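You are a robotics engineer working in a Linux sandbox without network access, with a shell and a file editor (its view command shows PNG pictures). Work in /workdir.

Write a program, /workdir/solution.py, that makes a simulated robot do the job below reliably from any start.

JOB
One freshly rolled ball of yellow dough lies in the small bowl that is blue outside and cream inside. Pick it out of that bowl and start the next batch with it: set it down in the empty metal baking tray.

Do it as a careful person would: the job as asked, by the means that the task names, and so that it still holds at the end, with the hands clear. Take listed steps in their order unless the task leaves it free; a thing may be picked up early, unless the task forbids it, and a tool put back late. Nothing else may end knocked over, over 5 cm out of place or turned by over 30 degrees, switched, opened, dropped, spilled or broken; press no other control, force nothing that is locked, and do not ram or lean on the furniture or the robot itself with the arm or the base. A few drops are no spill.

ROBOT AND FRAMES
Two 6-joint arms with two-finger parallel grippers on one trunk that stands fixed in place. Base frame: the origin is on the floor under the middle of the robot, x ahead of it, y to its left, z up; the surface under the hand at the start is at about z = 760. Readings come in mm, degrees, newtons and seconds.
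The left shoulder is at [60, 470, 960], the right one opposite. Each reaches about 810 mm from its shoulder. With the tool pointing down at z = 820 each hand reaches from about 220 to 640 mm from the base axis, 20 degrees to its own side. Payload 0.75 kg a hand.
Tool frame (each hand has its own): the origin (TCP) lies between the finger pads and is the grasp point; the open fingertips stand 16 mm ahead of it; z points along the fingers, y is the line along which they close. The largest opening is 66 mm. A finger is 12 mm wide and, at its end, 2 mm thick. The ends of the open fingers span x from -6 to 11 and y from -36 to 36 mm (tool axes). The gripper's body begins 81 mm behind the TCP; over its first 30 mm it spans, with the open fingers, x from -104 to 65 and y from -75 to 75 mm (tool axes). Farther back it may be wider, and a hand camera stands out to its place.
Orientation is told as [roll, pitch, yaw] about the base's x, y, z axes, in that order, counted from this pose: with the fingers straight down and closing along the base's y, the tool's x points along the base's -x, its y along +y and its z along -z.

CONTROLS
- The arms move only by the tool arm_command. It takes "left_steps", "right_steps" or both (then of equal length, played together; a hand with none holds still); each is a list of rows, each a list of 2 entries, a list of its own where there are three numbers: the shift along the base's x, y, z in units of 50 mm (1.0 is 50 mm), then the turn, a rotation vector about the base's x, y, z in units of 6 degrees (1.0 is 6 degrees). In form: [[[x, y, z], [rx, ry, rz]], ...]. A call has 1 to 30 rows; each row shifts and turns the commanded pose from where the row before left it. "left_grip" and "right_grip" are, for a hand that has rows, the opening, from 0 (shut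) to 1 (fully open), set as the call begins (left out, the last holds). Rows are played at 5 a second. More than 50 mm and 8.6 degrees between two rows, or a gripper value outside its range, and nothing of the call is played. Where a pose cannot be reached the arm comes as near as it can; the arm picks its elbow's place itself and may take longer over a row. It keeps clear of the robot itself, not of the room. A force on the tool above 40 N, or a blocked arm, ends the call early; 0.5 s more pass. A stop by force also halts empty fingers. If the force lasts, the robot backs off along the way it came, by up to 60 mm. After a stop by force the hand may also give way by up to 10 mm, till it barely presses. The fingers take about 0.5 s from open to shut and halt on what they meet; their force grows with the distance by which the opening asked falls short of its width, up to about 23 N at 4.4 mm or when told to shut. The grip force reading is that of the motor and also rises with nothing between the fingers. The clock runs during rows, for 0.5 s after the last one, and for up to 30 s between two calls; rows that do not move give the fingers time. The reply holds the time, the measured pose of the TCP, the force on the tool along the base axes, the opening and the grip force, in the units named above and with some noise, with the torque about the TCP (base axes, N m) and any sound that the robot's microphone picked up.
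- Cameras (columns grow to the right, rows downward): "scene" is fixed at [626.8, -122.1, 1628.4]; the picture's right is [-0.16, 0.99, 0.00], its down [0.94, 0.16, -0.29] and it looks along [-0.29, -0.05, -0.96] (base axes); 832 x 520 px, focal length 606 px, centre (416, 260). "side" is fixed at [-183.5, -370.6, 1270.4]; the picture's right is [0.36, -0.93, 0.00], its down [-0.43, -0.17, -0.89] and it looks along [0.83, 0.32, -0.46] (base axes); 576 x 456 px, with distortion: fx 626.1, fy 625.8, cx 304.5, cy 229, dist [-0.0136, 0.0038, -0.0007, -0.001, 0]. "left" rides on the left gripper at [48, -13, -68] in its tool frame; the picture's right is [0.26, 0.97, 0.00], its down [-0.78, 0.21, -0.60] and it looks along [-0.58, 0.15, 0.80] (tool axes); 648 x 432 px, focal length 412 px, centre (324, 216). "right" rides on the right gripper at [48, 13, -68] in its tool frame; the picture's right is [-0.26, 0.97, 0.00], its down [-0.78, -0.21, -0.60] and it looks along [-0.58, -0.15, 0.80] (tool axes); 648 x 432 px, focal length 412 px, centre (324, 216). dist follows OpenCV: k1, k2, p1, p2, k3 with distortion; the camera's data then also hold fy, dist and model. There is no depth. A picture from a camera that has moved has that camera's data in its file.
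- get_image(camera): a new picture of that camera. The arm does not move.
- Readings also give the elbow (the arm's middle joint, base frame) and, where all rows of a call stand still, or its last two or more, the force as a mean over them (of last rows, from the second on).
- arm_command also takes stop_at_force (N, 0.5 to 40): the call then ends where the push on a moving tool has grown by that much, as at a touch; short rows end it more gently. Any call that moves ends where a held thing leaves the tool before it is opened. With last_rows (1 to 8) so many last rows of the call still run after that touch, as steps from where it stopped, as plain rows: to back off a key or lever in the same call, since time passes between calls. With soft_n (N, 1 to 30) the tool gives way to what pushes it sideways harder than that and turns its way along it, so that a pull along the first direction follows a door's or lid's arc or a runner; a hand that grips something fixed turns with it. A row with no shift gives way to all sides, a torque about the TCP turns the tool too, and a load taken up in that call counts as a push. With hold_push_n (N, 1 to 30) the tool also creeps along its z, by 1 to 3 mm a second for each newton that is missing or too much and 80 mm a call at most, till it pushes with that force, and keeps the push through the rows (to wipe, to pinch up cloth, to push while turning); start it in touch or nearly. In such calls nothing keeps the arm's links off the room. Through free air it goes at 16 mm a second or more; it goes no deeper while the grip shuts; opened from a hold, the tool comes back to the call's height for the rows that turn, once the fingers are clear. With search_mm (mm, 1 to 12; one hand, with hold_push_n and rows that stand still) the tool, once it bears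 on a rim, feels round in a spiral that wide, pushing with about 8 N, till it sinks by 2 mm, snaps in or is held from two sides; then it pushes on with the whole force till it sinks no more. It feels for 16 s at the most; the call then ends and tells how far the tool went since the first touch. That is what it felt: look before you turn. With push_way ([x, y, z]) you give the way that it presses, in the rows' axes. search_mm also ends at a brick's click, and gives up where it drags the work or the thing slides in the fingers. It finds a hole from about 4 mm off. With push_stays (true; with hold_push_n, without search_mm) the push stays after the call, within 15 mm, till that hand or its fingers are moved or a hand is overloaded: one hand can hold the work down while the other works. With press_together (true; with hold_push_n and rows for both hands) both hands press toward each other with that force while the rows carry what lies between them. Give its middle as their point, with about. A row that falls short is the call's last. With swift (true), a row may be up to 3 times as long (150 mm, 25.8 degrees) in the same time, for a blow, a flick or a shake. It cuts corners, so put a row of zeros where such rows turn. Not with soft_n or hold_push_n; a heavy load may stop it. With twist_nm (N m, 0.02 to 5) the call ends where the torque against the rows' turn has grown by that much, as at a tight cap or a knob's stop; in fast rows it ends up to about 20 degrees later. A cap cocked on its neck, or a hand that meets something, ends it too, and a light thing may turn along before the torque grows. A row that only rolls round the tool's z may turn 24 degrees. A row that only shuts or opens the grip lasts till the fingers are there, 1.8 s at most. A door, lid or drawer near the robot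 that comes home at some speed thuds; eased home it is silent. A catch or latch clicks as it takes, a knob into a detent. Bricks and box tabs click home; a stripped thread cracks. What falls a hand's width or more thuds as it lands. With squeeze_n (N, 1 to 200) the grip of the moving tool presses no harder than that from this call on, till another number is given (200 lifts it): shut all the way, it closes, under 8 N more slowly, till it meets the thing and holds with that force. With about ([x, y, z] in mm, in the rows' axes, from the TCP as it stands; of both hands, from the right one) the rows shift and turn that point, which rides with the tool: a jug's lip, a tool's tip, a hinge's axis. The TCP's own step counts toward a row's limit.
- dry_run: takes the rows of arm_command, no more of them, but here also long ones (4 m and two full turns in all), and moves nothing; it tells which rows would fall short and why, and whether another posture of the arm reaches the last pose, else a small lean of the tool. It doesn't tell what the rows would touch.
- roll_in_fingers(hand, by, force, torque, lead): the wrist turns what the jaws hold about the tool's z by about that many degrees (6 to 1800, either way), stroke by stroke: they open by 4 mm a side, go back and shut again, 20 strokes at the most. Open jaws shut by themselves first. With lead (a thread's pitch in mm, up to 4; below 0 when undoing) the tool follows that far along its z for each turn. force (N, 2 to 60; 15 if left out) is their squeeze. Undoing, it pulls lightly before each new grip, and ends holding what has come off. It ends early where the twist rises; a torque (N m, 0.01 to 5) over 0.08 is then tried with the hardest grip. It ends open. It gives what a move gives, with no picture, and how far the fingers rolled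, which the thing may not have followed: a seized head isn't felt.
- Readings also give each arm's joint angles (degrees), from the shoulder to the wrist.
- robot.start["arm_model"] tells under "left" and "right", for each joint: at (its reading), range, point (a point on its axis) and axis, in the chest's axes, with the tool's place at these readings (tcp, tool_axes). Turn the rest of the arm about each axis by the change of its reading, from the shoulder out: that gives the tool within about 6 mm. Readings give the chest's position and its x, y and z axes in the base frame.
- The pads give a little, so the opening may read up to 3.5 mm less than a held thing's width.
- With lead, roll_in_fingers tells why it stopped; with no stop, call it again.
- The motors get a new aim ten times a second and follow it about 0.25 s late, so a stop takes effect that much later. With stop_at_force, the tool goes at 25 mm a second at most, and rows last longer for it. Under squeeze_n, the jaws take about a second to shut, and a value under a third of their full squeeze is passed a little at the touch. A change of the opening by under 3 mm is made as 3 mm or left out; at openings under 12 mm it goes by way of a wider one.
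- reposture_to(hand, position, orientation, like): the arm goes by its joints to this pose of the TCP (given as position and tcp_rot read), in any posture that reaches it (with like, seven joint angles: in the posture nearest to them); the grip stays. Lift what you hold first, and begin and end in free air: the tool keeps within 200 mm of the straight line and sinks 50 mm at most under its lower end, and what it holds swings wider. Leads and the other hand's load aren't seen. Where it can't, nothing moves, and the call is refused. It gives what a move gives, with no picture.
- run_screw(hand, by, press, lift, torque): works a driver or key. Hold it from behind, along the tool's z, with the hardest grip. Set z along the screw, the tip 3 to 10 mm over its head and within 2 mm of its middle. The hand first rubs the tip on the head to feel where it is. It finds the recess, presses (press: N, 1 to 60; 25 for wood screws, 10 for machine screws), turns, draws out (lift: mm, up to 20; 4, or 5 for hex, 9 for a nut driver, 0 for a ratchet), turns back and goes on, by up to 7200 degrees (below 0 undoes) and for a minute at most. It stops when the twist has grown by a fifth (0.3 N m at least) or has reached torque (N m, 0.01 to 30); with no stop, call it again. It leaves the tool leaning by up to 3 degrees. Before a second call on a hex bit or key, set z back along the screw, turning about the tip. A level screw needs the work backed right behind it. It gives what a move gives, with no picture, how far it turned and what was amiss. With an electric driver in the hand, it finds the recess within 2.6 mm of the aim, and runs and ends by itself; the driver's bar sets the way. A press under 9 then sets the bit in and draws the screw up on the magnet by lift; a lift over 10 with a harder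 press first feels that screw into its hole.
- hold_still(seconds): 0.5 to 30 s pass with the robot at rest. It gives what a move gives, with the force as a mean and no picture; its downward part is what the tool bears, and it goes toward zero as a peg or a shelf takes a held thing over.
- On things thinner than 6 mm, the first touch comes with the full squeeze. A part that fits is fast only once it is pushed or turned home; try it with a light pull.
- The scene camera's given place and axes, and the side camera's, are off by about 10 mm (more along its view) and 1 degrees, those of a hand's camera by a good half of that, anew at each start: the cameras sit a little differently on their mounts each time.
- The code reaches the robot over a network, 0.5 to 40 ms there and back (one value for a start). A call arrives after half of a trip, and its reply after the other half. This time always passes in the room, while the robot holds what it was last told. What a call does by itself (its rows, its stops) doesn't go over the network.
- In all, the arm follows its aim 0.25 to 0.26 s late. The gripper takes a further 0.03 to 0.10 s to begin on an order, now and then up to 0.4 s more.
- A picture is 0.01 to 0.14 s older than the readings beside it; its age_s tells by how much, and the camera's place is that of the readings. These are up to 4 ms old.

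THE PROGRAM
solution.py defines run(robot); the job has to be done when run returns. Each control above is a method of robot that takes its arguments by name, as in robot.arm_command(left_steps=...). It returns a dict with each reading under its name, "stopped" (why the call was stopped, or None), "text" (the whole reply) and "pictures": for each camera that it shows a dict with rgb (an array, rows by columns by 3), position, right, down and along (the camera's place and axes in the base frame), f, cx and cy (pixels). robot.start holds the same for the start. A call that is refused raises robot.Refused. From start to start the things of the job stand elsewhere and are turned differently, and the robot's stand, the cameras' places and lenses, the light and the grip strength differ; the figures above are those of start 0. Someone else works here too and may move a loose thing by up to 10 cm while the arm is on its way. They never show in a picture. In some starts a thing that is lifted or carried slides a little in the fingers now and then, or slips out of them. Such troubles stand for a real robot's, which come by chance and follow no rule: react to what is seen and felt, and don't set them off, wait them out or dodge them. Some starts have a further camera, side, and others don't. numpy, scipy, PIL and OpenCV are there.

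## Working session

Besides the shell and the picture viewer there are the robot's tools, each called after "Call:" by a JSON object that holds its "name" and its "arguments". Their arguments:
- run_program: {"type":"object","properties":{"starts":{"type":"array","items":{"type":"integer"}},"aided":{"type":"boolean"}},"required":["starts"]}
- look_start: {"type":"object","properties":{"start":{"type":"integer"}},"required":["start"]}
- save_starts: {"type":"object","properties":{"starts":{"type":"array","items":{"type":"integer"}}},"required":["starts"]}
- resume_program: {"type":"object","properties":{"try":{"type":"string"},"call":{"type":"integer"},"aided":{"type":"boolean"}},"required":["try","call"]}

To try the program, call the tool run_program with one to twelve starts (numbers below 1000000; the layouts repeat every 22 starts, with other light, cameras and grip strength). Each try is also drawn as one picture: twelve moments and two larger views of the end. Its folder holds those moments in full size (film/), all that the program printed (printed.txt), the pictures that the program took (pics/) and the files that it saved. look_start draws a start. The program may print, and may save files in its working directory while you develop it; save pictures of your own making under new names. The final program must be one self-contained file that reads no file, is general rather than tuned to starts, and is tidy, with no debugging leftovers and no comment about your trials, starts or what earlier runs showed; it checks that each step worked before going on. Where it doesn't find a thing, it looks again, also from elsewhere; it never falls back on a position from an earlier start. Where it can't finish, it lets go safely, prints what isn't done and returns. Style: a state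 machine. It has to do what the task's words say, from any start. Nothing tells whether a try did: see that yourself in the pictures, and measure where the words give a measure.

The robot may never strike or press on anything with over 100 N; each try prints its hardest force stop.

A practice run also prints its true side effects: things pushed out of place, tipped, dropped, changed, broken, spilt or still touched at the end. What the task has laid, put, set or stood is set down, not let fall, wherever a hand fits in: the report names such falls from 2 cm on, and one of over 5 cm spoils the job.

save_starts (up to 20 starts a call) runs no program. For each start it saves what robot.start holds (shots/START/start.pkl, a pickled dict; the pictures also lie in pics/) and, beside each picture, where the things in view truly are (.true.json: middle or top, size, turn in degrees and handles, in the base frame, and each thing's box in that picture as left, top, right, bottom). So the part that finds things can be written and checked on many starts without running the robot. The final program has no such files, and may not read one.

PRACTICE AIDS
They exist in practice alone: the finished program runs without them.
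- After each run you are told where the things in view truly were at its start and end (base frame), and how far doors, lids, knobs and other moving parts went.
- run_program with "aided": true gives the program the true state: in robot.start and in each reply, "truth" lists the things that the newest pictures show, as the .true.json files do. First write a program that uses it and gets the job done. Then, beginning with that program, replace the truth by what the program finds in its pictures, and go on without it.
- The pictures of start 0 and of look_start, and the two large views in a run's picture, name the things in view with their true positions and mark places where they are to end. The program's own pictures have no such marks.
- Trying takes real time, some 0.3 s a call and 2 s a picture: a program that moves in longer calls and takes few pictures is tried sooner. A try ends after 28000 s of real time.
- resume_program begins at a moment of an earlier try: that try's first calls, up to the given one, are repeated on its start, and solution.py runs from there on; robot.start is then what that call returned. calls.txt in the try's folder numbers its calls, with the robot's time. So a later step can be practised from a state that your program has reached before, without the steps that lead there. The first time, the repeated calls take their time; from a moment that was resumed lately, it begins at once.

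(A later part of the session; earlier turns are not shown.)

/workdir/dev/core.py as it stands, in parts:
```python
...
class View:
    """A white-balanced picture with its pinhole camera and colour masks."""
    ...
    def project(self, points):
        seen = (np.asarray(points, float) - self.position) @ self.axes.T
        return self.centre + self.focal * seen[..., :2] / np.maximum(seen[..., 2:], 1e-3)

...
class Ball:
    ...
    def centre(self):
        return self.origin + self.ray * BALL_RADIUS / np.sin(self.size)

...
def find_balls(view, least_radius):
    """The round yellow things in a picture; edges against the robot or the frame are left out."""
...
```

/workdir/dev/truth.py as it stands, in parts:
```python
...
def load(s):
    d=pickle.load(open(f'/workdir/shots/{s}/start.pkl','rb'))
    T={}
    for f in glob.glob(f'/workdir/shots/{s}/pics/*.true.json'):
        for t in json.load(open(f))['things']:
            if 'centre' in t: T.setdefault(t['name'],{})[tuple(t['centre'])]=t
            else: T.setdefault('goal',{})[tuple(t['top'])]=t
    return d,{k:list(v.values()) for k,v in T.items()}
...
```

Call:
{"name": "run_program", "arguments": {"starts": [898304,368501,517134,940305,764416,42025,671556,359289,935910,74985,226368]}}

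```text
start 898304: the program ran to its end; ended at 56 s after 46 calls; force stops 0; side effects: none; picture: runs/022_start898304/film.png
truly, at the start (base frame, mm): dough ball middle [400.0, -340.0, 778.0]; spare baking tray top [531.0, -28.0, 763.0], turned 86.0 degrees; small bowl middle [400.0, -340.0, 794.0], turned -90.0 degrees; spare baking tray middle [531.0, -28.0, 774.0], turned 86.0 degrees; dough ball middle [650.0, -366.0, 774.0]; dough ball middle [614.0, -552.0, 773.0]; dough ball middle [662.0, -409.0, 773.0]; dough ball middle [661.0, -461.0, 774.0]; dough ball middle [661.0, -505.0, 772.0]; tray of dough balls middle [666.0, -474.0, 774.0], turned -87.0 degrees; dough ball middle [697.0, -406.0, 772.0]; dough ball middle [699.0, -367.0, 774.0]; dough ball middle [661.0, -555.0, 774.0]; dough ball middle [702.0, -447.0, 773.0]; dough ball middle [707.0, -503.0, 773.0]
truly, at the end (base frame, mm): dough ball middle [465.0, -90.0, 772.0]; spare baking tray top [531.0, -28.0, 763.0], turned 86.0 degrees; small bowl middle [400.0, -340.0, 794.0], turned -90.0 degrees; dough ball middle [614.0, -552.0, 773.0]
S P A D st G p1 C k set S P <Done: the dough ball lies in the empty baking tray.>

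start 368501: the program ran to its end; ended at 71 s after 59 calls; force stops 0; side effects: none; picture: runs/022_start368501/film.png
truly, at the start (base frame, mm): dough ball middle [400.0, -340.0, 778.0]; spare baking tray top [530.0, -24.0, 763.0], turned -12.0 degrees; small bowl middle [400.0, -340.0, 794.0], turned -90.0 degrees; spare baking tray middle [530.0, -24.0, 774.0], turned -12.0 degrees; dough ball middle [650.0, -366.0, 774.0]; dough ball middle [662.0, -409.0, 773.0]; dough ball middle [661.0, -461.0, 774.0]; dough ball middle [699.0, -367.0, 774.0]; dough ball middle [614.0, -552.0, 773.0]; dough ball middle [697.0, -406.0, 772.0]; tray of dough balls middle [666.0, -474.0, 774.0], turned -87.0 degrees; dough ball middle [661.0, -505.0, 772.0]
truly, at the end (base frame, mm): dough ball middle [443.0, -68.0, 772.0]; spare baking tray top [529.0, -24.0, 763.0], turned -12.0 degrees; small bowl middle [400.0, -340.0, 794.0], turned -90.0 degrees; dough ball middle [614.0, -552.0, 773.0]
S P A D st S P A D st G p1 C k set S P <Done: the dough ball lies in the empty baking tray.>

start 517134: the program ran to its end; ended at 108 s after 92 calls; force stops 0; side effects: none; picture: runs/022_start517134/film.png
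truly, at the start (base frame, mm): dough ball middle [400.0, -140.0, 778.0]; spare baking tray top [543.0, 151.0, 763.0], turned -8.0 degrees; small bowl middle [400.0, -140.0, 794.0], turned -90.0 degrees; dough ball middle [614.0, -353.0, 773.0]; dough ball middle [650.0, -166.0, 774.0]; dough ball middle [662.0, -210.0, 773.0]; dough ball middle [661.0, -261.0, 774.0]; dough ball middle [661.0, -305.0, 772.0]; tray of dough balls middle [666.0, -275.0, 774.0], turned -87.0 degrees; dough ball middle [661.0, -356.0, 774.0]; dough ball middle [697.0, -206.0, 772.0]; dough ball middle [702.0, -247.0, 773.0]; dough ball middle [699.0, -167.0, 774.0]; dough ball middle [707.0, -303.0, 773.0]; spare baking tray middle [543.0, 151.0, 774.0], turned -8.0 degrees; dough ball middle [673.0, -403.0, 774.0]
truly, at the end (base frame, mm): dough ball middle [535.0, 153.0, 771.0]; spare baking tray top [543.0, 152.0, 763.0], turned -8.0 degrees; small bowl middle [400.0, -140.0, 794.0], turned -90.0 degrees; dough ball middle [614.0, -353.0, 773.0]
S P A D st G p1 C k set S P A D st G p1 C k set S P <Done: the dough ball lies in the empty baking tray.>

start 940305: the program ran to its end; ended at 110 s after 93 calls; force stops 0; side effects: none; picture: runs/022_start940305/film.png
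truly, at the start (base frame, mm): dough ball middle [400.0, -140.0, 778.0]; spare baking tray top [622.0, 242.0, 763.0], turned 90.0 degrees; small bowl middle [400.0, -140.0, 794.0], turned -90.0 degrees; spare baking tray middle [622.0, 242.0, 774.0], turned 90.0 degrees; dough ball middle [650.0, -166.0, 774.0]; dough ball middle [662.0, -209.0, 773.0]; dough ball middle [661.0, -261.0, 774.0]; dough ball middle [699.0, -167.0, 774.0]; dough ball middle [697.0, -206.0, 772.0]; dough ball middle [614.0, -352.0, 773.0]; tray of dough balls middle [666.0, -274.0, 774.0], turned -87.0 degrees; dough ball middle [661.0, -305.0, 772.0]; countertop oven timer dial middle [643.0, 559.0, 1025.0], turned to 0.0 degrees (shut 0.0, open 270.0)
truly, at the end (base frame, mm): dough ball middle [584.0, 298.0, 771.0]; spare baking tray top [622.0, 242.0, 763.0], turned 90.0 degrees; countertop oven timer dial middle [643.0, 559.0, 1025.0], turned to 0.0 degrees (shut 0.0, open 270.0); small bowl middle [400.0, -140.0, 794.0], turned -90.0 degrees; countertop oven temperature dial middle [643.0, 559.0, 1147.0], turned to 0.0 degrees (shut 0.0, open 270.0); dough ball middle [614.0, -352.0, 773.0]
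truly, parts that move: countertop oven timer dial turns from 0 (shut) to 270 (open) degrees: 0 at the start, 0 to 0 on the way, 0 at the end; countertop oven temperature dial turns from 0 (shut) to 270 (open) degrees: 0 at the start, 0 to 0 on the way, 0 at the end
S P A D st G p1 C k set S P A D st G p1 C k set S P <Done: the dough ball lies in the empty baking tray.>

start 764416: the program ran to its end; ended at 111 s after 95 calls; force stops 0; side effects: none; picture: runs/022_start764416/film.png
truly, at the start (base frame, mm): dough ball middle [400.0, -140.0, 778.0]; spare baking tray top [546.0, 249.0, 763.0], turned -103.0 degrees; small bowl middle [400.0, -140.0, 794.0], turned -90.0 degrees; spare baking tray middle [546.0, 249.0, 774.0], turned -103.0 degrees; dough ball middle [650.0, -166.0, 774.0]; dough ball middle [662.0, -210.0, 773.0]; dough ball middle [699.0, -167.0, 774.0]; dough ball middle [661.0, -261.0, 774.0]; dough ball middle [697.0, -206.0, 772.0]; tray of dough balls middle [666.0, -275.0, 774.0], turned -87.0 degrees; dough ball middle [614.0, -353.0, 773.0]; dough ball middle [661.0, -305.0, 772.0]; dough ball middle [702.0, -247.0, 773.0]; dough ball middle [740.0, -160.0, 773.0]; dough ball middle [752.0, -201.0, 774.0]; dough ball middle [661.0, -356.0, 774.0]
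truly, at the end (base frame, mm): dough ball middle [566.0, 230.0, 771.0]; spare baking tray top [546.0, 249.0, 763.0], turned -103.0 degrees; small bowl middle [400.0, -140.0, 794.0], turned -90.0 degrees; countertop oven timer dial middle [643.0, 558.0, 1025.0], turned to 0.0 degrees (shut 0.0, open 270.0); countertop oven temperature dial middle [643.0, 558.0, 1147.0], turned to 0.0 degrees (shut 0.0, open 270.0); spare baking tray middle [546.0, 249.0, 774.0], turned -103.0 degrees; dough ball middle [614.0, -353.0, 773.0]
truly, parts that move: countertop oven timer dial turns from 0 (shut) to 270 (open) degrees: 0 at the start, 0 to 0 on the way, 0 at the end; countertop oven temperature dial turns from 0 (shut) to 270 (open) degrees: 0 at the start, 0 to 0 on the way, 0 at the end
S P A D st G p1 C k set S P A D st G p1 C k set S P <Done: the dough ball lies in the empty baking tray.>

start 42025: the program ran to its end; ended at 112 s after 98 calls; force stops 0; side effects: none; picture: runs/022_start42025/film.png
truly, at the start (base frame, mm): dough ball middle [400.0, -140.0, 778.0]; spare baking tray top [535.0, 143.0, 763.0], turned 5.0 degrees; small bowl middle [400.0, -140.0, 794.0], turned -90.0 degrees; spare baking tray middle [535.0, 143.0, 774.0], turned 5.0 degrees; dough ball middle [650.0, -166.0, 774.0]; dough ball middle [662.0, -210.0, 773.0]; dough ball middle [661.0, -261.0, 774.0]; dough ball middle [614.0, -353.0, 773.0]; tray of dough balls middle [666.0, -275.0, 774.0], turned -87.0 degrees; dough ball middle [699.0, -167.0, 774.0]; dough ball middle [661.0, -305.0, 772.0]; dough ball middle [697.0, -206.0, 772.0]; dough ball middle [702.0, -247.0, 773.0]
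truly, at the end (base frame, mm): dough ball middle [511.0, 139.0, 771.0]; spare baking tray top [535.0, 143.0, 763.0], turned 5.0 degrees; small bowl middle [400.0, -140.0, 794.0], turned -90.0 degrees; dough ball middle [614.0, -353.0, 773.0]
S P A D st G p1 C k set S P A D st G p1 C k set S P <Done: the dough ball lies in the empty baking tray.>

start 671556: the program ran to its end; ended at 125 s after 105 calls; force stops 0; side effects: none; picture: runs/022_start671556/film.png
truly, at the start (base frame, mm): dough ball middle [400.0, -40.0, 778.0]; spare baking tray top [546.0, 291.0, 763.0], turned 96.0 degrees; small bowl middle [400.0, -40.0, 794.0], turned -90.0 degrees; spare baking tray middle [546.0, 291.0, 774.0], turned 96.0 degrees; dough ball middle [650.0, -66.0, 774.0]; dough ball middle [662.0, -110.0, 773.0]; dough ball middle [661.0, -161.0, 774.0]; dough ball middle [614.0, -253.0, 773.0]; dough ball middle [699.0, -67.0, 774.0]; tray of dough balls middle [666.0, -175.0, 774.0], turned -87.0 degrees; dough ball middle [697.0, -106.0, 772.0]; dough ball middle [661.0, -205.0, 772.0]; dough ball middle [702.0, -147.0, 773.0]; dough ball middle [661.0, -256.0, 774.0]; dough ball middle [740.0, -60.0, 773.0]; dough ball middle [707.0, -203.0, 773.0]
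truly, at the end (base frame, mm): dough ball middle [546.0, 288.0, 771.0]; spare baking tray top [546.0, 291.0, 763.0], turned 96.0 degrees; spare baking tray middle [546.0, 291.0, 774.0], turned 96.0 degrees
S P A D st G p1 C k set S P A D st G p0 p1 C k set S P <Done: the dough ball lies in the empty baking tray.>

start 359289: the program ran to its end; ended at 140 s after 106 calls; force stops 0; side effects: none; picture: runs/022_start359289/film.png
truly, at the start (base frame, mm): dough ball middle [400.0, -240.0, 778.0]; spare baking tray top [534.0, 95.0, 763.0], turned -175.0 degrees; small bowl middle [400.0, -240.0, 794.0], turned -90.0 degrees; spare baking tray middle [534.0, 95.0, 774.0], turned -175.0 degrees; dough ball middle [650.0, -266.0, 774.0]; dough ball middle [662.0, -309.0, 773.0]; dough ball middle [661.0, -361.0, 774.0]; dough ball middle [614.0, -452.0, 773.0]; tray of dough balls middle [666.0, -374.0, 774.0], turned -87.0 degrees; dough ball middle [661.0, -405.0, 772.0]; dough ball middle [699.0, -267.0, 774.0]; dough ball middle [697.0, -306.0, 772.0]; dough ball middle [702.0, -347.0, 773.0]; dough ball middle [661.0, -455.0, 774.0]; dough ball middle [707.0, -403.0, 773.0]; dough ball middle [740.0, -260.0, 773.0]
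truly, at the end (base frame, mm): dough ball middle [400.0, -240.0, 778.0]; spare baking tray top [534.0, 95.0, 763.0], turned -175.0 degrees; small bowl middle [400.0, -240.0, 794.0], turned -90.0 degrees; countertop oven timer dial middle [643.0, 458.0, 1025.0], turned to 0.0 degrees (shut 0.0, open 270.0); countertop oven temperature dial middle [643.0, 458.0, 1147.0], turned to 0.0 degrees (shut 0.0, open 270.0); dough ball middle [614.0, -452.0, 773.0]
truly, parts that move: countertop oven timer dial turns from 0 (shut) to 270 (open) degrees: 0 at the start, 0 to 0 on the way, 0 at the end; countertop oven temperature dial turns from 0 (shut) to 270 (open) degrees: 0 at the start, 0 to 0 on the way, 0 at the end
S P A D S P A D S P A D S P A D S P A D S P A D S P A D S P A D S P A D st S P A D st [give_up <Not done: the dough ball has not been set down in the tray; the step 'survey' did not work in 10 tries.>

start 935910: the program ran to its end; ended at 61 s after 57 calls; force stops 0; side effects: none; picture: runs/022_start935910/film.png
truly, at the start (base frame, mm): dough ball middle [400.0, -340.0, 778.0]; spare baking tray top [541.0, -47.0, 763.0], turned -85.0 degrees; small bowl middle [400.0, -340.0, 794.0], turned -90.0 degrees; spare baking tray middle [541.0, -47.0, 774.0], turned -85.0 degrees; dough ball middle [650.0, -366.0, 774.0]; dough ball middle [662.0, -409.0, 773.0]; dough ball middle [661.0, -461.0, 774.0]; dough ball middle [614.0, -552.0, 773.0]
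truly, at the end (base frame, mm): dough ball middle [473.0, -106.0, 772.0]; spare baking tray top [540.0, -47.0, 763.0], turned -85.0 degrees; small bowl middle [400.0, -340.0, 794.0], turned -90.0 degrees; dough ball middle [614.0, -552.0, 773.0]
S P A D st G p0 p1 C k set S P <Done: the dough ball lies in the empty baking tray.>

start 74985: the program ran to its end; ended at 113 s after 92 calls; force stops 0; side effects: none; picture: runs/022_start74985/film.png
truly, at the start (base frame, mm): dough ball middle [400.0, -40.0, 778.0]; spare baking tray top [545.0, 286.0, 763.0], turned -87.0 degrees; small bowl middle [400.0, -40.0, 794.0], turned -90.0 degrees; spare baking tray middle [545.0, 286.0, 774.0], turned -87.0 degrees; dough ball middle [650.0, -66.0, 774.0]; dough ball middle [662.0, -109.0, 773.0]; dough ball middle [614.0, -252.0, 773.0]; dough ball middle [661.0, -161.0, 774.0]; tray of dough balls middle [666.0, -174.0, 774.0], turned -87.0 degrees; dough ball middle [661.0, -205.0, 772.0]; dough ball middle [699.0, -67.0, 774.0]; dough ball middle [697.0, -106.0, 772.0]
truly, at the end (base frame, mm): dough ball middle [554.0, 299.0, 771.0]; spare baking tray top [545.0, 286.0, 763.0], turned -87.0 degrees; spare baking tray middle [545.0, 286.0, 774.0], turned -87.0 degrees
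S P A D st G p1 C k set S P A D st G p1 C k set S P <Done: the dough ball lies in the empty baking tray.>

start 226368: the program ran to its end; ended at 107 s after 91 calls; force stops 0; side effects: none; picture: runs/022_start226368/film.png
truly, at the start (base frame, mm): dough ball middle [450.0, -90.0, 778.0]; spare baking tray top [591.0, 157.0, 763.0], turned -178.0 degrees; small bowl middle [450.0, -90.0, 794.0], turned -90.0 degrees; spare baking tray middle [591.0, 157.0, 774.0], turned -178.0 degrees; dough ball middle [700.0, -116.0, 774.0]
truly, at the end (base frame, mm): dough ball middle [540.0, 202.0, 771.0]; spare baking tray top [591.0, 158.0, 763.0], turned -178.0 degrees; small bowl middle [450.0, -90.0, 794.0], turned -90.0 degrees
S P A D st G p1 C k set S P A D st G p1 C k set S P <Done: the dough ball lies in the empty baking tray.>
```

```bash
cd /workdir && head -22 runs/022_start359289/log.txt | cut -c1-150; head -22 runs/022_start368501/log.txt | cut -c1-150 | tail -15; ls runs/022_start359289/pics/*right.png | head -8 | tr '\n' ' ';  ls runs/022_start368501/pics/*right.png | head -8 | tr '\n' ' '
cat > dev/maskview.py <<'EOF'
import sys,cv2,json,numpy as np
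sys.path.insert(0,'/workdir/dev')
from core import *
ims=[]
for f in sys.argv[1:]:
    J=json.load(open(f[:-3]+'json')); J['rgb']=cv2.imread(f)[...,::-1]
    v=View(J); im=cv2.imread(f)
    c=cv2.findContours(v.yellow.astype(np.uint8),cv2.RETR_LIST,cv2.CHAIN_APPROX_NONE)[0]
    cv2.drawContours(im,c,-1,(0,0,255),1)
    for b in find_balls(v,10):
        p=v.project(b.centre()); cv2.circle(im,(int(p[0]),int(p[1])),int(b.size*v.focal),(0,255,0),1)
    ims.append(cv2.resize(im,None,fx=.7,fy=.7,interpolation=cv2.INTER_AREA))
while len(ims)%3: ims.append(0*ims[0])
cv2.imwrite('/tmp/a.png',np.vstack([np.hstack(ims[i:i+3]) for i in range(0,len(ims),3)]))
EOF
python3 dev/maskview.py $(ls runs/022_start359289/pics/*right.png | sed -n 2,4p) $(ls runs/022_start368501/pics/*right.png | sed -n 4,6p)
```

```text
[survey] t=0.0 #0
    #1 2.0 r [ 273.4 -421.7 1003.6] rot [0.  0.1 0.2] F [10.6  4.   1. ] gap 66.1 f 0.1
    #2 4.8 l [ 271.4  421.9 1006.5] rot [-0.8  0.  -0.1] F [11.3 -2.8  2.3] gap 66.1 f 0.1
   bowl [ 414. -270.  827.] ball [ 415.5 -270.7  773. ] tray (array([547.8,  66.2]), 0.79) T none
[plan] t=4.8 #3
[approach] t=4.8 #3
    #4 9.8 r [ 377.9 -292.3  913.8] rot [ 0.5  0.1 28.8] F [-11.2  -6.3   0.5] gap 66.1 f 0.0
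      see#5 tool [-42.1  27.8 136.3] size [136.6] w 25.4 oval 1.08 axis 11 base [ 400.6 -246.7  777.7] T none
[descend] t=9.8 #5
    #6 12.4 r [ 404.3 -244.   856. ] rot [ 0.  -0.2 33.2] F [-9.9 -7.3  2.7] gap 39.9 f 0.0
      see#7 tool [ 3.4  2.6 77.7] size [77.4] w 25.7 oval 1.09 axis 5 base [ 400.3 -243.6  778.3] T none
    #8 14.2 r [ 408.4 -239.   814.8] rot [ 0.  -0.6 33.6] F [2.3 1.2 5.9] gap 39.9 f 0.1
      see#9 False T none
[survey] t=14.2 #9
    #10 15.4 r [ 402.9 -241.7  866.2] rot [ 0.1  1.7 33.7] F [ 0.3 -0.2 -8.8] gap 39.9 f 0.0
    #11 16.2 r [ 403.4 -241.   884.7] rot [ 0.1  1.7 33.7] F [ 1.   0.2 -8.2] gap 39.9 f 0.1
    #12 18.3 r [ 275.7 -417.8 1014.9] rot [-0.2 -1.9  0.1] F [10.2  3.9  1.6] gap 66.1 f 0.0
   bowl [ 416. -268.  827.] ball [ 415.6 -270.6  773. ] tray (array([547.8,  66.2]), 0.79) T none
[plan] t=18.3 #13
[approach] t=18.3 #13
    #14 23.3 r [ 379.  -292.9  913.1] rot [ 0.   0.4 28.9] F [-9.9 -7.1  0.2] gap 66.1 f 0.0
      see#15 tool [-42.1  29.8 134.8] size [134.7] w 25.5 oval 1.08 axis 9 base [ 400.7 -246.9  778. ] T none
      see#5 tool [-63.1  -4.7 135.8] size [137.7] w 25.2 oval 1.08 axis 4 base [ 400.5 -337.7  776.1] T none
[descend] t=9.5 #5
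    #6 12.3 r [ 405.3 -333.8  856. ] rot [ 0.3 -0.1 21.7] F [-12.8  -4.6   2.4] gap 39.9 f 0.0
      see#7 tool [ 7.1 -1.  78.6] size [79.1] w 25.1 oval 1.10 axis 3 base [ 399.1 -336.9  777.4] T none
    #8 14.2 r [ 408.4 -334.1  814.2] rot [-0.2 -0.7 21.2] F [2.5 0.5 6.2] gap 39.9 f 0.0
      see#9 tool [ 8.6 -1.  39.1] size [42.2] w 25.2 oval 1.07 axis 166 base [ 401.3 -338.1  775. ] T none
[straddle] t=14.2 #9
    #10 16.4 r [ 406.4 -335.   790.6] rot [-0.2 -0.8 21.2] F [3.7 0.9 6.7] gap 39.9 f 0.1
      see#11 tool [ 8.5 -1.8 13. ] size [13.5] w 25.3 oval 1.08 axis 179 base [ 399.3 -339.8  777.5] T none
    #12 17.9 r [ 405.9 -334.8  787.2] rot [-0.2 -0.8 21.2] F [3.  0.7 6.1] gap 39.9 f 0.1
      see#13 False T none
[survey] t=17.9 #13
    #14 19.3 r [ 400.1 -338.4  866.9] rot [-0.3  1.7 21.1] F [-0.9 -1.4 -9.1] gap 39.9 f 0.0
    #15 20.1 r [ 400.6 -338.4  885.6] rot [-0.3  1.7 21.1] F [ -2.2  -0.2 -10. ] gap 39.9 f 0.0
    #16 21.8 r [ 279.9 -419.1 1012.7] rot [ 0.  -1.8  0.7] F [11.7  4.2  3.5] gap 66.0 f 0.0
runs/022_start359289/pics/000_right.png runs/022_start359289/pics/006_right.png runs/022_start359289/pics/008_right.png runs/022_start359289/pics/010_right.png runs/022_start359289/pics/017_right.png runs/022_start359289/pics/020_right.png runs/022_start359289/pics/022_right.png runs/022_start359289/pics/029_right.png runs/022_start368501/pics/000_right.png runs/022_start368501/pics/005_right.png runs/022_start368501/pics/008_right.png runs/022_start368501/pics/010_right.png runs/022_start368501/pics/012_right.png runs/022_start368501/pics/015_right.png runs/022_start368501/pics/021_right.png runs/022_start368501/pics/024_right.png 
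```

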